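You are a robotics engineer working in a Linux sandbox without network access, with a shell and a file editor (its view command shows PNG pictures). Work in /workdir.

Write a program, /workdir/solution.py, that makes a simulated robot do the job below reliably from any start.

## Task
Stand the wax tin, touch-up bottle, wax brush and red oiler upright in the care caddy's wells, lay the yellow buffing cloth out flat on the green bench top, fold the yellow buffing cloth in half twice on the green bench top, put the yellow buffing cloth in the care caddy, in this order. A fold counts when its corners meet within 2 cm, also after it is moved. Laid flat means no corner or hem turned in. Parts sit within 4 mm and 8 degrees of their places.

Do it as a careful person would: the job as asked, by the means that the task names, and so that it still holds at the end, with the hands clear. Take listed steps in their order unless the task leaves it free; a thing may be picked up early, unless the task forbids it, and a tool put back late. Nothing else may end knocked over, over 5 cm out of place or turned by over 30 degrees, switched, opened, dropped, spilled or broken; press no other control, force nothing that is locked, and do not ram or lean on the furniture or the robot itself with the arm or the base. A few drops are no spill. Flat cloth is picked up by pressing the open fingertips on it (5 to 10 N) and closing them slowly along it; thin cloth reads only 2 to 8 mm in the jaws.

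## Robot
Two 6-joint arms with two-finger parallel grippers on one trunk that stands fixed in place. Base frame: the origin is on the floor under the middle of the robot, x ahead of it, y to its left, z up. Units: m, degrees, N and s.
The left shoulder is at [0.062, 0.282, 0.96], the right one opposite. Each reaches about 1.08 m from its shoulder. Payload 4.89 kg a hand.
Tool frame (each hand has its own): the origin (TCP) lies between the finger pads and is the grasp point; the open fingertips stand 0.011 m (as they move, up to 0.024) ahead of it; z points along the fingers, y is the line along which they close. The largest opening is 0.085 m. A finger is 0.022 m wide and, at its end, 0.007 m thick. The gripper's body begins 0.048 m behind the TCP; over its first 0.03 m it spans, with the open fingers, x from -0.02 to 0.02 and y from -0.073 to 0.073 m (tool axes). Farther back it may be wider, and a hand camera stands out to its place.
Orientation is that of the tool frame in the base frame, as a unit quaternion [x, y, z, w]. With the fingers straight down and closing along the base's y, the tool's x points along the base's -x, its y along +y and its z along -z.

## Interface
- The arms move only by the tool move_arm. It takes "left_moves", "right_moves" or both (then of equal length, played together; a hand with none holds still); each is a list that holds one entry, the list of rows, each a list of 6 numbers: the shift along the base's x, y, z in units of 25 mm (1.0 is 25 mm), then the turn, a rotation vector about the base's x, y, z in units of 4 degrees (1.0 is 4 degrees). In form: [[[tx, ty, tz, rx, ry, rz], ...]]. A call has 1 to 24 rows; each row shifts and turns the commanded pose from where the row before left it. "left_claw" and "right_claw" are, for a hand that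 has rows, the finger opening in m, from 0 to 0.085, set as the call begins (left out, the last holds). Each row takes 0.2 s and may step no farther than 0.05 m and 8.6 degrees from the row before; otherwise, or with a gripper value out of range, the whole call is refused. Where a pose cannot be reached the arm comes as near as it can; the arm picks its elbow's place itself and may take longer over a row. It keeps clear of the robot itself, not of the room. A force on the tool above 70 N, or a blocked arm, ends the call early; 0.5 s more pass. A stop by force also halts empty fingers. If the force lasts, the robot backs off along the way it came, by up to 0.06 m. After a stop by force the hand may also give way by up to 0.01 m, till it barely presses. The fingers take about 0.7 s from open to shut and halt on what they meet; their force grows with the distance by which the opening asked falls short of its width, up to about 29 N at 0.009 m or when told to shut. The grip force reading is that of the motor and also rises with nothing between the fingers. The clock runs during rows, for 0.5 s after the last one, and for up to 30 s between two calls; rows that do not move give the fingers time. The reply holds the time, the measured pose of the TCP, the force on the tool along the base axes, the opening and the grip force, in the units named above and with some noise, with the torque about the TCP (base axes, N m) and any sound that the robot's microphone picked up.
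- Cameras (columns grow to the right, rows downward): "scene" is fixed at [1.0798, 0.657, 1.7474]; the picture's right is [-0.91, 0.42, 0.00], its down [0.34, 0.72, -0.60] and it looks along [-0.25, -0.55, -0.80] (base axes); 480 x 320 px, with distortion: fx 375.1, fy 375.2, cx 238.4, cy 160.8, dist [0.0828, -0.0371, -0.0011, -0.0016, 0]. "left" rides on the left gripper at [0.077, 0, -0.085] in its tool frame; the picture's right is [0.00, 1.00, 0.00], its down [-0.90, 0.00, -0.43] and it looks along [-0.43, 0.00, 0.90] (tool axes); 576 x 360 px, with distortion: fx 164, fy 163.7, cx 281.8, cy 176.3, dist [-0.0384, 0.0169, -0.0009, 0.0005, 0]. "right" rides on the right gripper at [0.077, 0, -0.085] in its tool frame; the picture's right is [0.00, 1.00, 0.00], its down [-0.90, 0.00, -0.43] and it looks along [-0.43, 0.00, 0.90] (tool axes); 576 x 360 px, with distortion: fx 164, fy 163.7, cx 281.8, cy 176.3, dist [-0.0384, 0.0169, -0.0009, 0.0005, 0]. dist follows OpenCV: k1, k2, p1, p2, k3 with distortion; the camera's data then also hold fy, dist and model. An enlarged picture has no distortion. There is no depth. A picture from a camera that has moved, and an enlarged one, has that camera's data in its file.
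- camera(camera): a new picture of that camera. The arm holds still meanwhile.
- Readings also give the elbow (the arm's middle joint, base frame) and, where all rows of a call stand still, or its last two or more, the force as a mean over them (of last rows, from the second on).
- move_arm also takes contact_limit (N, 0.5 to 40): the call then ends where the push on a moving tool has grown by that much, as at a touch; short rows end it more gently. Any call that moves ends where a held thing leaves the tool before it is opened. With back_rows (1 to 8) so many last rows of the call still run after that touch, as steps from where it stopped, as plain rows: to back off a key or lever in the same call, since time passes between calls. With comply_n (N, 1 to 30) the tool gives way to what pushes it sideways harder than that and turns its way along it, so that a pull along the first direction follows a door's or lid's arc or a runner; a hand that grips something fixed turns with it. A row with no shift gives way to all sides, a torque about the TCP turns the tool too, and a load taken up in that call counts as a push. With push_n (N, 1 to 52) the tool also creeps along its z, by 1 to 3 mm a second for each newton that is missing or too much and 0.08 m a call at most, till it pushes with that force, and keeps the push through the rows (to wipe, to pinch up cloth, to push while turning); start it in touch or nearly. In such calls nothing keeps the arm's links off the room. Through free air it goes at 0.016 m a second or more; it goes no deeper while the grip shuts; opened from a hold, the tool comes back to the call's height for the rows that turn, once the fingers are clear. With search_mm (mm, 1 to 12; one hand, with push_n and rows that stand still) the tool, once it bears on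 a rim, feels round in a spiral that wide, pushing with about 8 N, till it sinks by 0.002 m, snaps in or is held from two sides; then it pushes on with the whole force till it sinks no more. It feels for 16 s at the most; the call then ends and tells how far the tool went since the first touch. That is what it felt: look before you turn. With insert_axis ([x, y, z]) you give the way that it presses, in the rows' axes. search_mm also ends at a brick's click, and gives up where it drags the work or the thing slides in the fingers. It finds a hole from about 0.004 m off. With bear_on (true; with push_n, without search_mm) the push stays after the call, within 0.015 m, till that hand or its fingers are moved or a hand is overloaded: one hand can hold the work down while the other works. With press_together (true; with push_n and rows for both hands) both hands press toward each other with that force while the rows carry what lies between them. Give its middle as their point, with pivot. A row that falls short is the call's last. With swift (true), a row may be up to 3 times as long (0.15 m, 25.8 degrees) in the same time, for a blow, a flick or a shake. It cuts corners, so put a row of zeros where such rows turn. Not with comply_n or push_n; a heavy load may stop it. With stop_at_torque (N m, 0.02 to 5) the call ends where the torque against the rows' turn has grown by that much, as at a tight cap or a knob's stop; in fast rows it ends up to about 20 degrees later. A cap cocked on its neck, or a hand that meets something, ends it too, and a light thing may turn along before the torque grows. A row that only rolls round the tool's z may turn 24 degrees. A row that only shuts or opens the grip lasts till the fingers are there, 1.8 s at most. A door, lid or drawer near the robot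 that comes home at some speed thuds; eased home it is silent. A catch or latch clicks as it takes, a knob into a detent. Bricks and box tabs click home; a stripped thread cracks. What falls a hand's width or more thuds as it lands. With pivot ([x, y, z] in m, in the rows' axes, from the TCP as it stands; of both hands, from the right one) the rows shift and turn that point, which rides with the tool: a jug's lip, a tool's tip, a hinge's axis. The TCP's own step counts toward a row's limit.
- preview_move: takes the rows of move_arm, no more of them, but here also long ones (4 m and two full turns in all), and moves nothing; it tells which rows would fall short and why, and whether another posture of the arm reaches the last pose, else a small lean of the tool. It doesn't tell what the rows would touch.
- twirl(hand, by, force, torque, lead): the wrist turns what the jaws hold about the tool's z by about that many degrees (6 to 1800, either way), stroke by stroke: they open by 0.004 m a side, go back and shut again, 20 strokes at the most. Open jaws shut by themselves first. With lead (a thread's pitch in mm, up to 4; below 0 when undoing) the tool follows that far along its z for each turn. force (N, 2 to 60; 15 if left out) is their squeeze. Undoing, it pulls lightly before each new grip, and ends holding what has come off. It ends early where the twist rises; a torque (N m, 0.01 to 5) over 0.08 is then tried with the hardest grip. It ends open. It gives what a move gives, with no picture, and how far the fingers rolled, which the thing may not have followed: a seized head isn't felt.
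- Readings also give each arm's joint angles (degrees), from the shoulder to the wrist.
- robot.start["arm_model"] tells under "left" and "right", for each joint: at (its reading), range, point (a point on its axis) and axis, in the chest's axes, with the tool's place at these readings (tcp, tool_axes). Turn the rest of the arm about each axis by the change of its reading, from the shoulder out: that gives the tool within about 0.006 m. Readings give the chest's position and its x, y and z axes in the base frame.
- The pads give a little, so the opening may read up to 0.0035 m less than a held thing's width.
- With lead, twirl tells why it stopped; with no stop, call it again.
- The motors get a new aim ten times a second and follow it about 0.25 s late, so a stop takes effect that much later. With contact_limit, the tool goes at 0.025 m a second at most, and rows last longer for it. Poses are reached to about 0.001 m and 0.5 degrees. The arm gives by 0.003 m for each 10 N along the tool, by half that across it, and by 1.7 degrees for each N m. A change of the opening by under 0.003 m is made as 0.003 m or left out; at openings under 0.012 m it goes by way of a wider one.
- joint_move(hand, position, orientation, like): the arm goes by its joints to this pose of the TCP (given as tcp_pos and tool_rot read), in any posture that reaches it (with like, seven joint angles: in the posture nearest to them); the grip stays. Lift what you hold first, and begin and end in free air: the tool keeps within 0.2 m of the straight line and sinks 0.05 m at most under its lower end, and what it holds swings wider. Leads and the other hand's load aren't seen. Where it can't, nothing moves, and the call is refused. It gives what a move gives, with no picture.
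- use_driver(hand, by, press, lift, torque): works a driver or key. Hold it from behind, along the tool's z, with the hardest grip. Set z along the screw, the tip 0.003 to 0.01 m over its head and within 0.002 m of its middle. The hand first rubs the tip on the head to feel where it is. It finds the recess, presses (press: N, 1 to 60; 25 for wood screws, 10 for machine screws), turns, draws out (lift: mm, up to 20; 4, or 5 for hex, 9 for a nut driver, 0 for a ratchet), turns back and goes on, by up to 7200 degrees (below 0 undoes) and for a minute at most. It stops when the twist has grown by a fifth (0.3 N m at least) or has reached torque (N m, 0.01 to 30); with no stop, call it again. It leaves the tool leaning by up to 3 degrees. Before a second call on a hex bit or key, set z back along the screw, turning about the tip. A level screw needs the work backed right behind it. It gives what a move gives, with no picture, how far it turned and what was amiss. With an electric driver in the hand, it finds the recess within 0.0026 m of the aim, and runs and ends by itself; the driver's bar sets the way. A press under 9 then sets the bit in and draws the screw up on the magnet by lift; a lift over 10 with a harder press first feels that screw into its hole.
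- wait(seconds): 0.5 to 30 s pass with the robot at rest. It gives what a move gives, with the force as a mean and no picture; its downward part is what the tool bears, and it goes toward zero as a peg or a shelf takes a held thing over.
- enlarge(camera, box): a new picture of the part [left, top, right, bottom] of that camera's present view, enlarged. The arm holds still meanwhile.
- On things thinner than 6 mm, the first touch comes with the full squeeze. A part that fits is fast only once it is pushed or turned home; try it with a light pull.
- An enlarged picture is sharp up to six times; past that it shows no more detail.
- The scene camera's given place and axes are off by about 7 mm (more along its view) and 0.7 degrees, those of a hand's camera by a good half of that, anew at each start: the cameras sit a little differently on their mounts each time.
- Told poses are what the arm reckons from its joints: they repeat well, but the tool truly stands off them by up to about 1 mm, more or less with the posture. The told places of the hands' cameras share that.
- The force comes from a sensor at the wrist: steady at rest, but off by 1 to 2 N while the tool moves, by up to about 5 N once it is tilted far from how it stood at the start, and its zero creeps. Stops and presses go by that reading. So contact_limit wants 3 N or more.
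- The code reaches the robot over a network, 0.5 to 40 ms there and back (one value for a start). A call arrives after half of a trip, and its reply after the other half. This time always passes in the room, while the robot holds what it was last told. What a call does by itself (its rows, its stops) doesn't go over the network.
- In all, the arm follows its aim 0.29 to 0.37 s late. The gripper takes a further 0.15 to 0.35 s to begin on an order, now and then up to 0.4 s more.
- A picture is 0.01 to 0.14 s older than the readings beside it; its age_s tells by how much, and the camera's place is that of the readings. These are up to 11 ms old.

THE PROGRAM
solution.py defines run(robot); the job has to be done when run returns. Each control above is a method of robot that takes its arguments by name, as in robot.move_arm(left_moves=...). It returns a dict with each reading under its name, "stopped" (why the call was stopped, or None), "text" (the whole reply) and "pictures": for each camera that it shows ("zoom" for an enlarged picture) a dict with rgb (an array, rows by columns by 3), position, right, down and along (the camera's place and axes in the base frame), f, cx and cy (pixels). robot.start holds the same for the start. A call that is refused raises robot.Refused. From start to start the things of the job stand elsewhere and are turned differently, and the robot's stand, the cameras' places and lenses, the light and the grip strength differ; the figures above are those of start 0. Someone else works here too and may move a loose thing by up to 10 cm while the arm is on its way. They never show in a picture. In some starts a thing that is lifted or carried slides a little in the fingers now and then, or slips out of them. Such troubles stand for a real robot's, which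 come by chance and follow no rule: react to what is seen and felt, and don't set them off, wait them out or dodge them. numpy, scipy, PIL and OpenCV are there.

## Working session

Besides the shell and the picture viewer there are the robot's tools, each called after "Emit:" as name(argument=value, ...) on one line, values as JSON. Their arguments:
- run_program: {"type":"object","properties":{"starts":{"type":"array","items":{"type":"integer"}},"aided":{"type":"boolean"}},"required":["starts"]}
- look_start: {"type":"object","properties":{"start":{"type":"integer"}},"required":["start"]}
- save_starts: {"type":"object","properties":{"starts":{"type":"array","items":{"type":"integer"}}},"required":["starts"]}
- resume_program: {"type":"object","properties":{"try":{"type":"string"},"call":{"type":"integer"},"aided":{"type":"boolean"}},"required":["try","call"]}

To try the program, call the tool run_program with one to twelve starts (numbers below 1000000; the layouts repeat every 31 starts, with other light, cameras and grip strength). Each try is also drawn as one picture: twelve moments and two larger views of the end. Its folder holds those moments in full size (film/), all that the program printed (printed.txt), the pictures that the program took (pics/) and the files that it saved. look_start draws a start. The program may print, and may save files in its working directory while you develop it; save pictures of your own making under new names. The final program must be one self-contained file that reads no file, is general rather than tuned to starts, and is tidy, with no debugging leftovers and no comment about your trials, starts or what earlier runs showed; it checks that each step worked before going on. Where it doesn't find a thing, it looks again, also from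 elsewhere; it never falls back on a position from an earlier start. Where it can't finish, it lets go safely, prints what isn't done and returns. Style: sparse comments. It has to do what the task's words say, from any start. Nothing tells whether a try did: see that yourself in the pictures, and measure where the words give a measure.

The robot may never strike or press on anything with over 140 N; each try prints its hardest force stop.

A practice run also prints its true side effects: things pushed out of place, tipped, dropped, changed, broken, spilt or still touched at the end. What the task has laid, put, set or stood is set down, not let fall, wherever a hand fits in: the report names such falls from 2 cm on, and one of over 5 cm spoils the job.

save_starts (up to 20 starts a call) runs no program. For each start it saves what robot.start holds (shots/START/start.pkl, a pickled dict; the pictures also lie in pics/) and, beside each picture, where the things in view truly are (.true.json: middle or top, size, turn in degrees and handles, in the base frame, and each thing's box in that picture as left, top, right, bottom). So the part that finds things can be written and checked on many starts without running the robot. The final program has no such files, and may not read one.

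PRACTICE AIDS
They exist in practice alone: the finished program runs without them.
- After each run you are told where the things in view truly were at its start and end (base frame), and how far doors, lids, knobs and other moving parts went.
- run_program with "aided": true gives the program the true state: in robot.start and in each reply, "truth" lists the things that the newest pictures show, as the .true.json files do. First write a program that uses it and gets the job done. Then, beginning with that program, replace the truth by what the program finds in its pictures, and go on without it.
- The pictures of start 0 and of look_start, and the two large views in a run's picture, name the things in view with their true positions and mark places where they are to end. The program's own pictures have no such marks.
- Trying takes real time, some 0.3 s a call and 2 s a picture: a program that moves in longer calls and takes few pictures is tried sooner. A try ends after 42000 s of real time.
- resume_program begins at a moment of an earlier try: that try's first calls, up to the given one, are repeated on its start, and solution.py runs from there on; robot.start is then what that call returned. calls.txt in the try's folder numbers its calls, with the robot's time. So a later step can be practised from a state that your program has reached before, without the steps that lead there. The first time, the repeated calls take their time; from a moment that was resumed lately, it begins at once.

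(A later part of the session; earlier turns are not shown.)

```bash
cd /workdir && wc -l src/*.py dev/*.py && cat src/a_base.py src/b_arm.py
```

```text
    76 src/a_base.py
   125 src/b_arm.py
   123 src/c_view.py
   227 src/d_rig.py
   218 src/e_see.py
   193 src/f_items.py
    97 src/g_clothsee.py
   344 src/h_cloth.py
   131 src/i_fold.py
    48 dev/aided_items.py
    23 dev/air0.py
    14 dev/att.py
    96 dev/cloth0.py
    15 dev/data.py
    42 dev/devlib.py
    31 dev/e1.py
    16 dev/e2.py
    26 dev/e3.py
    34 dev/e4.py
     6 dev/e5.py
    46 dev/e6.py
    22 dev/e7.py
     6 dev/guard.py
     7 dev/guard2.py
   254 dev/h_cloth_v1.py
   210 dev/h_cloth_v2.py
   276 dev/h_cloth_v3.py
    88 dev/i_fold_v1.py
   110 dev/i_fold_v2.py
   103 dev/lib0.py
   106 dev/lib0r.py
    78 dev/lib1.py
    12 dev/mk1.py
     7 dev/mk2.py
    24 dev/mk3.py
    44 dev/mk4.py
     8 dev/mk5.py
    60 dev/mock.py
    15 dev/mont.py
     5 dev/olditems.py
    20 dev/overview.py
    34 dev/stubs.py
    17 dev/t1.py
    30 dev/t10.py
    40 dev/t11.py
    29 dev/t12.py
    11 dev/t13.py
    15 dev/t14.py
    10 dev/t15.py
     4 dev/t2.py
    12 dev/t3.py
     7 dev/t4.py
    24 dev/t5.py
    25 dev/t6.py
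     9 dev/t7.py
    16 dev/t8.py
    17 dev/t9.py
    16 dev/util.py
     9 dev/x1.py
    15 dev/x10.py
    31 dev/x2.py
    21 dev/x3.py
    53 dev/x4.py
    17 dev/x5.py
    54 dev/x6.py
    72 dev/x7.py
    44 dev/x8.py
    35 dev/x8lib.py
    22 dev/x9.py
  4075 total
"""Fill the care caddy: stand four items in its wells, then spread, fold and stow the cloth."""
from collections import namedtuple

import cv2
import numpy as np
from scipy.ndimage import gaussian_filter1d, minimum_filter1d
from scipy.optimize import minimize
from scipy.spatial.transform import Rotation

BENCH_Z = 0.74
RIM_Z, FLOOR_Z = BENCH_Z + 0.026, BENCH_Z + 0.006
UP = np.array([0., 0., 1.])
SIDE = {'left': 1, 'right': -1}
OTHER = {'left': 'right', 'right': 'left'}


class Trouble(Exception):
    """A step did not go as planned."""


# ---------------------------------------------------------------- geometry

def vec(*a):
    return np.array(a, float)


def norm(v):
    return np.linalg.norm(v, axis=-1)


def unit(v):
    return v / (norm(v)[..., None] + 1e-12)


def heading(deg):
    a = np.radians(deg)
    return np.stack([np.cos(a), np.sin(a), 0 * a], -1)


def azimuth(v):
    return float(np.degrees(np.arctan2(v[1], v[0])))


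def angle(a, b):
    return np.degrees(np.arccos(np.clip((unit(a) * unit(b)).sum(-1), -1, 1)))


def wrap(a, period=360.):
    return (a + period / 2) % period - period / 2


def turn(axis, deg):
    return Rotation.from_rotvec(unit(axis) * np.radians(deg)).as_matrix()


def above(p, height):
    return vec(p[0], p[1], BENCH_Z + height)


def grid(*axes):
    return np.stack(np.meshgrid(*axes, indexing='ij'), -1)


def span(reach, step):
    n = int(round(reach / step))
    return np.arange(-n, n + 1) * step


def cube(centre, *half):
    return centre + grid(*[(-h, h) for h in half]).reshape(-1, len(half))


def tool(yaw=0., lean=0., toward=None):
    """Fingers down with the camera behind heading yaw, then leant to point toward a heading."""
    toward = yaw if toward is None else toward
    return turn(heading(toward - 90), lean) @ turn(UP, yaw) @ np.diag([-1., 1., -1.])


# ---------------------------------------------------------------- arm model

JOINT_RANGE = vec([-164, 164], [-89, 106], [0, 158], [-60, 267], [16, 164], [-170, 170])


def shoulder(hand):
    return vec(0.06, SIDE[hand] * 0.42, 0.96)


def tip(opening):
    """How far the fingertips stand ahead of the TCP."""
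    return np.sqrt(0.057 ** 2 - (opening / 2 - 0.006) ** 2) - 0.033


def cross(a, b):
    return vec(a[1] * b[2] - a[2] * b[1], a[2] * b[0] - a[0] * b[2], a[0] * b[1] - a[1] * b[0])


def joints(hand, pose):
    """Joint angles of the elbow-up posture, the left arm mirrored; None if out of reach."""
    p, R = pose
    mirror = vec(1, -SIDE[hand], 1)
    z, x = R[:, 2] * mirror, R[:, 0] * mirror
    wrist = (p - shoulder(hand)) * mirror - 0.2421 * z
    radius = np.hypot(wrist[0], wrist[1])
    if radius < 0.15:
        return None
    q1 = azimuth(wrist) - np.degrees(np.arcsin(0.134 / radius))
    out, across = heading(q1), heading(q1 + 90)
    link = unit(cross(z, across))
    u, h = (wrist - 0.1 * link) @ out, (wrist - 0.1 * link)[2]
    c = (u * u + h * h - 0.425 ** 2 - 0.392 ** 2) / (2 * 0.425 * 0.392)
    if abs(c) > 1:
        return None
    q3 = np.arccos(c)
    q2 = np.arctan2(u, h) - np.arctan2(0.392 * np.sin(q3), 0.425 + 0.392 * c)
    q4 = q2 + q3 + np.arctan2(link[2], link @ out)
    q5 = np.arccos(np.clip(z @ across, -1, 1))
    q6 = np.arctan2(cross(x, link) @ z, -link @ x)
    return np.r_[q1, np.degrees([q2, q3, q4, q5, q6])]


def reachable(hand, pose, bend=16., slack=0.):
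    q = joints(hand, pose)
    return q is not None and q[2] > bend and bool(
        np.all((q > JOINT_RANGE[:, 0] - slack) & (q < JOINT_RANGE[:, 1] + slack)))


def radial(hand, p):
    """The heading of the arm's plane when the hand is over p."""
    d = (p - shoulder(hand))[:2]
    return azimuth(d) + SIDE[hand] * np.degrees(np.arcsin(0.134 / max(norm(d), 0.2)))


def attitude(hand, pose):
    """Yaw, unwrapped to the wrist's range, and the lean as a level vector."""
    p, R = pose
    lean, toward = angle(R[:, 2], -UP), azimuth(R[:, 2])
    yaw = azimuth(turn(heading(toward - 90), -lean) @ R[:, 1]) - 90
    middle = radial(hand, p - 0.2421 * R[:, 2])
    return middle + wrap(yaw - middle), lean * heading(toward)


def blend(hand, a, b, steps):
    """Poses from a to b: the fingertips go straight and the wrist never winds past its end."""
    (yaw0, lean0), (yaw1, lean1) = attitude(hand, a), attitude(hand, b)
    start, end = a[0] + .02 * a[1][:, 2], b[0] + .02 * b[1][:, 2]
    upright = norm(a[1][2] - b[1][2]) < .03
    poses = []
    for t in np.arange(1, steps + 1) / steps:
        if upright:
            lean = turn(UP, t * (yaw1 - yaw0)) @ ((1 - t) * lean0 + t * turn(UP, yaw0 - yaw1) @ lean1)
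        else:
            lean = (1 - t) * lean0 + t * lean1
        R = tool(yaw0 + t * (yaw1 - yaw0), norm(lean), azimuth(lean))
        poses.append((start + t * (end - start) - .02 * R[:, 2], R))
    return poses


def shifted(pose, by):
    return pose[0] + by, pose[1]


def pointing(hand, point, yaw, least=0):
    """The least leant pose that brings the shut fingertips to a point."""
    for lean in range(least, 80, 2):
        R = tool(yaw, lean, radial(hand, point))
        pose = point - tip(0) * R[:, 2], R
        if reachable(hand, pose, 24):
            return pose
    raise Trouble(f'the {hand} hand cannot reach {point.round(2)}')


def hand_balls(opening):
    """Balls (x, y, z, radius) that cover the gripper, its camera and the wrist, in tool axes."""
    y, z = opening / 2, tip(opening)
    balls = [(0, 0, -.075, .03), (0, 0, -.12, .04), (0, 0, -.18, .04), (0, 0, -.25, .05),
             (.082, 0, -.096, .021), (-.042, 0, -.097, .026)]
    for s in (-1, 1):
        balls += [(0, s * (.035 + y * .6), -.045, .016), (0, s * .058, -.07, .018)]
        for x in (-1, 1):
            balls += [(x * .0075, s * (y + .0035), z - .0035, .0035), (x * .008, s * (y + .022), z - .053, .011)]
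            balls += [(x * .004, s * (y + .007), z - back, .008) for back in (.013, .025, .037)]
    return np.array(balls)


def arm_balls(hand, pose, opening):
    balls = hand_balls(opening)
    balls[:, :3] = pose[0] + balls[:, :3] @ pose[1].T
    q = joints(hand, pose)
    if q is None:
        return balls
    out, across = heading(-SIDE[hand] * q[0]), heading(-SIDE[hand] * (q[0] + 90))
    upper, fore = np.radians([q[1], q[1] + q[2]])
    elbow = shoulder(hand) + .425 * (np.sin(upper) * out + np.cos(upper) * UP)
    wrist = elbow + .392 * (np.sin(fore) * out + np.cos(fore) * UP)
    links = [(*(elbow + k * (wrist - elbow)), .045) for k in (.2, .4, .6, .8)]
    links += [(*(wrist + k * across), .048) for k in (-.02, .06, .14)]
    return np.vstack([balls, links, (*elbow, .07)])


def gap(a, b):
    return (norm(a[:, None, :3] - b[:, :3]) - a[:, 3:] - b[:, 3]).min()
```

```bash
cd /workdir && cat src/c_view.py src/d_rig.py
```

```text
# ---------------------------------------------------------------- pictures

COLOURS = {
    'green': ((0, 0, -.1), (.09, .09, .9)),
    'wood': ((.35, -.03, .4), (.07, .07, .9)),
    'yellow': ((.42, -.68, 0), (.13, .25, .9)),
    'red': ((1.15, 0, -.4), (.4, .12, .9)),
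    'white': ((.23, .13, .5), (.09, .07, .7)),
    'navy': ((.03, .36, -.5), (.12, .13, .7)),
    'lid': ((.53, -.06, -.2), (.07, .06, .7)),
    'brown': ((.53, -.18, -.65), (.16, .08, .7)),
    'gold': ((.38, -.78, -.4), (.22, .3, .7)),
    'tan': ((.35, -.12, .3), (.06, .06, .9)),
}


class View:
    """A picture with its camera model."""

    def __init__(self, data, green=0.):
        self.rgb, self.green = data['rgb'], green
        self.pos = np.array(data['position'], float)
        self.axes = np.array([data['right'], data['down'], data['along']], float)
        self.focal = vec(data['f'], data.get('fy', data['f']))
        self.centre = vec(data['cx'], data['cy'])
        self.dist = np.array(data.get('dist', np.zeros(5)), float)
        self.size = np.array(self.rgb.shape[1::-1])

    def corrected(self, mount):
        """Apply a mounting error, given as shift and turn in the camera's own axes."""
        self.pos = self.pos + mount[:3] @ self.axes
        self.axes = Rotation.from_rotvec(mount[3:]).as_matrix().T @ self.axes
        return self

    def px(self, points):
        c = (points - self.pos) @ self.axes.T
        depth = np.maximum(c[..., 2], 1e-3)
        x, y = np.clip(c[..., 0] / depth, -3, 3), np.clip(c[..., 1] / depth, -3, 3)
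        k1, k2, p1, p2, _ = self.dist
        rr = np.minimum(x * x + y * y, 2 * ((self.size / self.focal / 2) ** 2).sum())
        gain = 1 + rr * (k1 + rr * k2)
        uv = np.stack([x * gain + 2 * p1 * x * y + p2 * (rr + 2 * x * x),
                       y * gain + 2 * p2 * x * y + p1 * (rr + 2 * y * y)], -1)
        return np.where(c[..., 2:] > 1e-3, uv * self.focal + self.centre, -1e4)

    def ray(self, uv):
        K = np.array([[self.focal[0], 0, self.centre[0]], [0, self.focal[1], self.centre[1]], [0, 0, 1]])
        xy = cv2.undistortPoints(np.asarray(uv, float).reshape(-1, 1, 2), K, self.dist)[:, 0]
        return unit(np.c_[xy, np.ones(len(xy))] @ self.axes)

    def on(self, uv, z):
        d = self.ray(uv)
        return self.pos + d * (z - self.pos[2]) / np.minimum(d[:, 2:], -0.05)

    def logs(self, blur=1.):
        return np.log(cv2.GaussianBlur(self.rgb.astype(np.float32), (0, 0), blur) + 4)

    def tints(self, blur=1.):
        """Log red/green, log blue/green and log brightness, less those of the bench top."""
        return (self.logs(blur) @ vec((1, 0, 1 / 3), (-1, -1, 1 / 3), (0, 1, 1 / 3)) - self.green).astype(np.float32)

    def match(self, colour):
        mean, spread = COLOURS[colour]
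        return np.exp(-.5 * (((self.tints() - mean) / spread) ** 2).sum(-1)).astype(np.float32)

    def shows(self, points):
        uv = self.px(points)
        return np.all((uv > 1) & (uv < self.size - 2), -1)


def sample(image, uv, outside=0.):
    """Bilinear lookup of an image at an array of pixel positions."""
    flat = uv.reshape(-1, 2).astype(np.float32)
    padded = np.resize(flat, (-(-len(flat) // 1024), 1024, 2))
    values = cv2.remap(image, padded, None, cv2.INTER_LINEAR, borderValue=(outside,) * 4)
    return values.reshape(-1, *image.shape[2:])[:len(flat)].reshape(uv.shape[:-1] + image.shape[2:])


def segment(a, b, n):
    return np.asarray(a) + np.linspace(0.1, 0.9, n)[:, None] * (np.asarray(b) - a)


def image_normals(view, points, tangents):
    t = unit(view.px(points + 1e-4 * tangents) - view.px(points))
    return np.stack([t[:, 1], -t[:, 0]], -1)


def pad_edges(opening):
    """Points and tangents on the outline of both finger pads, in tool axes, dark side to the left."""
    y, z = opening / 2, tip(opening)
    x = .0095
    corners = np.array([(x, y + .0065, z - .004), (x, y + .0065, z), (x, y, z), (-x, y, z), (-x, y, z - .035)])
    points, tangents = [], []
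    for s in (1, -1):
        for a, b, n in zip(corners * (1, s, 1), corners[1:] * (1, s, 1), (2, 12, 16, 12)):
            points.append(segment(a, b, n))
            tangents.append(np.tile(unit(b - a) * s, (n, 1)))
    return np.vstack(points), np.vstack(tangents)


def mount_error(view, pose, opening):
    """Find how a hand camera really sits from where it shows the open finger pads."""
    p, R = pose
    points, tangents = pad_edges(opening)
    points = p + points @ R.T
    normals = image_normals(view, points, tangents @ R.T)
    pixel = view.focal[0] / 164

    def contrast(shifts, roll, grey, width):
        moved = view.pos + (points - view.pos - shifts[..., None, :] @ view.axes) @ turn(view.axes[2], roll)
        uv = view.px(moved)
        step = sample(grey, uv - normals * width) - sample(grey, uv + normals * width)
        return np.clip(step, -.2, .8).mean(-1)

    shifts = grid(*[span(.009, .00075)] * 3).reshape(-1, 3)
    start = shifts[np.argmax(contrast(shifts, 0, view.logs(.7 * pixel).mean(2), 1.5 * pixel))]
    grey = cv2.GaussianBlur(view.rgb.astype(np.float32).mean(2), (0, 0), .8)
    grey /= 2 * np.median(grey)
    best = minimize(lambda x: .002 * x[3] ** 2 - contrast(x[:3] / 1000, x[3], grey, 1.), np.r_[start * 1000, 0],
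                    method='Powell', options=dict(xtol=.02, ftol=1e-4))
    return np.r_[best.x[:3] / 1000, 0, 0, np.radians(best.x[3])], -best.fun


# ---------------------------------------------------------------- the room and the robot

BENCH_SIZE = (.65, 1.04)
CADDY_HALF = vec(.112, .15)
WELL_ROW, TRAY_ROW, TRAY_HALF = .11, -.038, .106
Item = namedtuple('Item', 'radius height well bore grips')
ITEMS = {
    'wax tin': Item(.028, .041, -.0747, .029, (.025,)),
    'touch-up bottle': Item(.018, .086, -.0075, .019, (.030, .042)),
    'wax brush': Item(.013, .083, .0451, .0142, (.027, .044)),
    'red oiler': Item(.011, .084, .0911, .012, (.027, .036)),
}


def in_caddy(caddy, u, w, z):
    return vec(caddy[0], caddy[1], z) + u * heading(caddy[2]) + w * heading(caddy[2] + 90)


class World:
    """What is known of the bench, the caddy (x, y, yaw) and the things that stand about."""

    def __init__(self):
        self.front, self.back, self.right, self.left = .5, 1.2, -.6, .6
        self.caddy = None
        self.feet, self.posts = {}, {}
        self.surveys = 0

    def raster(self, step, heights):
        return grid(np.arange(self.front, self.back, step), np.arange(self.right, self.left + .04, step), heights)

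    def place(self, name, foot):
        self.feet[name] = foot
        self.posts[name] = [(foot[0], foot[1], ITEMS[name].radius, foot[2] + ITEMS[name].height)]

    def caddy_local(self, points):
        return (points - in_caddy(self.caddy, 0, 0, 0)) @ heading(self.caddy[2] + vec(0, 90)).T

    def caddy_distance(self, points):
        return (np.abs(self.caddy_local(points)) - CADDY_HALF).max(-1)

    def standing(self, skip=()):
        """Rows of x, y, radius and top for all that stands about."""
        return np.array([(9, 9, 0, 0)] + [post for name, posts in self.posts.items() if name not in skip for post in posts])

    def clearance(self, balls, skip=()):
        """Least distance of the balls from the room; fingertips may touch the bench."""
        P, r = balls[:, :3], balls[:, 3]
        finger = r < .01

        def solid(sideways, top):
            over = P[:, 2] - top
            return np.where((sideways > 0) & (over > 0), np.hypot(sideways, over), np.maximum(sideways, over))

        beside = self.front - P[:, 0]
        distances = [P[:, 1] - self.right + .02, self.back - P[:, 0], solid(beside, BENCH_Z - .02 * finger),
                     solid(np.maximum(beside, self.left + .07 - P[:, 1]), BENCH_Z + .07)]
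        if self.caddy is not None and 'caddy' not in skip:
            distances.append(solid(self.caddy_distance(P), RIM_Z - .008 * finger))
        posts = self.standing(skip)
        distances.append(solid(norm(P[:, :2] - posts[:, None, :2]) - posts[:, 2:3], posts[:, 3:]).min(0))
        return (np.array(distances) - r).min()


def well(world, name):
    return in_caddy(world.caddy, ITEMS[name].well, WELL_ROW, FLOOR_Z)


def seated(world, name):
    return name in world.feet and norm(world.feet[name] - well(world, name)) < .005


def distance_to_posts(world, points, name):
    posts = world.standing([name])
    return (norm(points[..., None, :2] - posts[:, :2]) - posts[:, 2]).min(-1)


class Rig:
    """The robot, with every path checked before it is run and every arrival after."""

    def __init__(self, robot):
        self.robot, self.now = robot, robot.start
        self.world = World()
        self.mount = {name: np.zeros(6) for name in ('scene', 'left', 'right')}
        self.green = dict.fromkeys(self.mount, 0.)
        self.lens = robot.start['pictures']

    def call(self, control, **arguments):
        try:
            reply = getattr(self.robot, control)(**arguments)
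        except self.robot.Refused as refusal:
            raise Trouble(f'{control} was refused: {refusal}')
        if 'left_tcp_pos' in reply:
            self.now = reply
        trace(self, control, reply)  #DEV
        return reply

    def pose(self, hand):
        return np.array(self.now[hand + '_tcp_pos']), Rotation.from_quat(self.now[hand + '_tool_rot']).as_matrix()

    def width(self, hand):
        return self.now[hand + '_grip_width']

    def tips(self, hand):
        p, R = self.pose(hand)
        return p + tip(self.width(hand)) * R[:, 2]

    def yaw(self, hand):
        return attitude(hand, self.pose(hand))[0]

    def track(self, paths, speed, starts=None):
        """Cut the legs of the hands' paths into rows that the robot accepts."""
        track = {hand: [starts[hand] if starts else self.pose(hand)] for hand in paths}
        for leg in range(max(map(len, paths.values()))):
            goals = {hand: path[min(leg, len(path) - 1)] for hand, path in paths.items()}
            steps = 1
            while True:
                poses = {hand: [track[hand][-1]] + blend(hand, track[hand][-1], goals[hand], steps) for hand in paths}
                rows = np.vstack([self.rows(p) for p in poses.values()])
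                excess = max(norm(rows[:, :3]).max() * .125 / speed, norm(rows[:, 3:]).max() / 2.1)
                if excess <= 1 and (steps > 1 or excess < .9):
                    break
                steps = max(steps + 1, int(steps * excess))
            for hand in paths:
                track[hand] += poses[hand][1:]
        return track

    @staticmethod
    def rows(poses):
        return np.array([np.r_[(q - p) / .025, Rotation.from_matrix(Q @ R.T).as_rotvec(degrees=True) / 4]
                         for (p, R), (q, Q) in zip(poses, poses[1:])])

    def fault(self, track, claw=None, skip=()):
        """Why a track must not be run, or None. It may start closer to things than it may come."""
        opening = {hand: max(self.width(hand), (claw or {}).get(hand, 0)) for hand in SIDE}
        balls = {hand: arm_balls(hand, self.pose(hand), opening[hand]) for hand in SIDE}
        least_gap = min(.012, gap(*balls.values()) - .003)
        least = {hand: min(.001, self.world.clearance(balls[hand], skip) - .002) for hand in track}
        for poses in list(zip(*track.values()))[1:]:
            for hand, pose in zip(track, poses):
                if not reachable(hand, pose, 4, 4):
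                    return f'the {hand} hand would leave its reach at {pose[0].round(2)}'
                balls[hand] = arm_balls(hand, pose, opening[hand])
                if self.world.clearance(balls[hand], skip) < least[hand]:
                    return f'the {hand} arm would touch something at {pose[0].round(2)}'
            if gap(*balls.values()) < least_gap:
                return f'the arms would meet at {poses[0][0].round(2)}'

    def move(self, paths, speed=.24, claw=None, rest=0, skip=(), touch=None, **options):
        """Run paths (lists of poses). With touch, stop at that force and tell whether it came."""
        track = self.track(paths, speed)
        fault = self.fault(track, claw, skip)
        if fault:
            raise Trouble(fault)
        rows = {hand: self.rows(poses).tolist() + [[0.] * 6] * rest for hand, poses in track.items()}
        options.update({hand + '_claw': min(float(opening), .085) for hand, opening in (claw or {}).items()})
        if touch:
            options['contact_limit'] = touch
        for first in range(0, len(next(iter(rows.values()))), 24):
            moves = {hand + '_moves': [rows[hand][first:first + 24]] for hand in rows}
            stopped = self.call('move_arm', **moves, **options)['stopped']
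            if stopped and touch and 'left the tool' not in stopped and 'passed its limit' not in stopped:
                return True
            if stopped:
                raise Trouble(stopped)
            for hand, poses in track.items():
                p, R = poses[min(first + 24, len(poses) - 1)]
                if norm(self.pose(hand)[0] - p) > .012 or np.trace(self.pose(hand)[1] @ R.T) < 2.99:
                    raise Trouble(f'the {hand} hand did not arrive')
        return False

    def reach(self, hand, pose, opening):
        """Bring an empty hand to a pose, by a detour if the other arm is in the way."""
        away = unit((pose[0] - self.pose(OTHER[hand])[0]) * (1, 1, 0))
        home = unit((shoulder(hand) - pose[0]) * (1, 1, 0))
        paths = [[pose]] + [[shifted(pose, far * way + .03 * UP), pose]
                            for far in (.1, .2, .3) for way in (unit(away + home), away, home)]
        claw = {hand: opening}
        path = next((path for path in paths if not self.fault(self.track({hand: path}, .24), claw)), paths[0])
        self.move({hand: path}, claw=claw)

    def still(self, claw, rows=2, **options):
        """Set the fingers while the hands stay where they are."""
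        for hand, opening in claw.items():
            options.update({hand + '_moves': [[[0.] * 6] * rows], hand + '_claw': min(float(opening), .085)})
        return self.call('move_arm', **options)

    def rise(self, hands, height, **options):
        """Draw the fingertips straight up to a height over the bench."""
        paths = {}
        for hand in hands:
            goal = above(self.tips(hand), height)
            if goal[2] > self.tips(hand)[2] + .004:
                pose = shifted(self.pose(hand), goal - self.tips(hand))
                paths[hand] = [pose if reachable(hand, pose, 9, 2) else pointing(hand, goal, self.yaw(hand))]
        if paths:
            self.move(paths, **options)

    def picture(self, camera, points=None):
        """A picture of the whole view, or enlarged to the given points."""
        if points is None:
            return View(self.call('camera', camera=camera)['pictures'][camera], self.green[camera]).corrected(self.mount[camera])
        whole = View(self.lens[camera])
        if camera != 'scene':
            p, R = self.pose(camera)
            whole.pos, whole.axes = p + R @ (.077, 0, -.085), vec((0, 1, 0), (-.903, 0, -.43), (-.43, 0, .903)) @ R.T
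        uv = whole.corrected(self.mount[camera]).px(points)
        low = np.clip(np.floor(uv.min(0)), 0, whole.size - 24)
        high = np.clip(np.ceil(uv.max(0)), low + 24, whole.size)
        reply = self.call('enlarge', camera=camera, box=[int(n) for n in (*low, *high)])
        return View(reply['pictures']['zoom'], self.green[camera]).corrected(self.mount[camera])

    def calibrate(self, hand):
        p, R = self.pose(hand)
        self.mount[hand] = np.zeros(6)
        view = self.picture(hand, p + cube(vec(0, 0, -.006), .026, .062, .02) @ R.T)
        self.mount[hand], contrast = mount_error(view, (p, R), min(self.width(hand), .085))
        note('mount', hand, (self.mount[hand] * 1000).round(1), round(contrast, 2))  #DEV
        return contrast > .1

    def park(self, *hands):
        self.rise(hands, .14)
        for hand in hands:
            pose = pointing(hand, vec(.47, .56, 1.02) if hand == 'left' else vec(.52, -.36, 1.02), 0)
            if norm(self.pose(hand)[0] - pose[0]) > .01 or self.width(hand) < .08:
                self.reach(hand, pose, .085)
```

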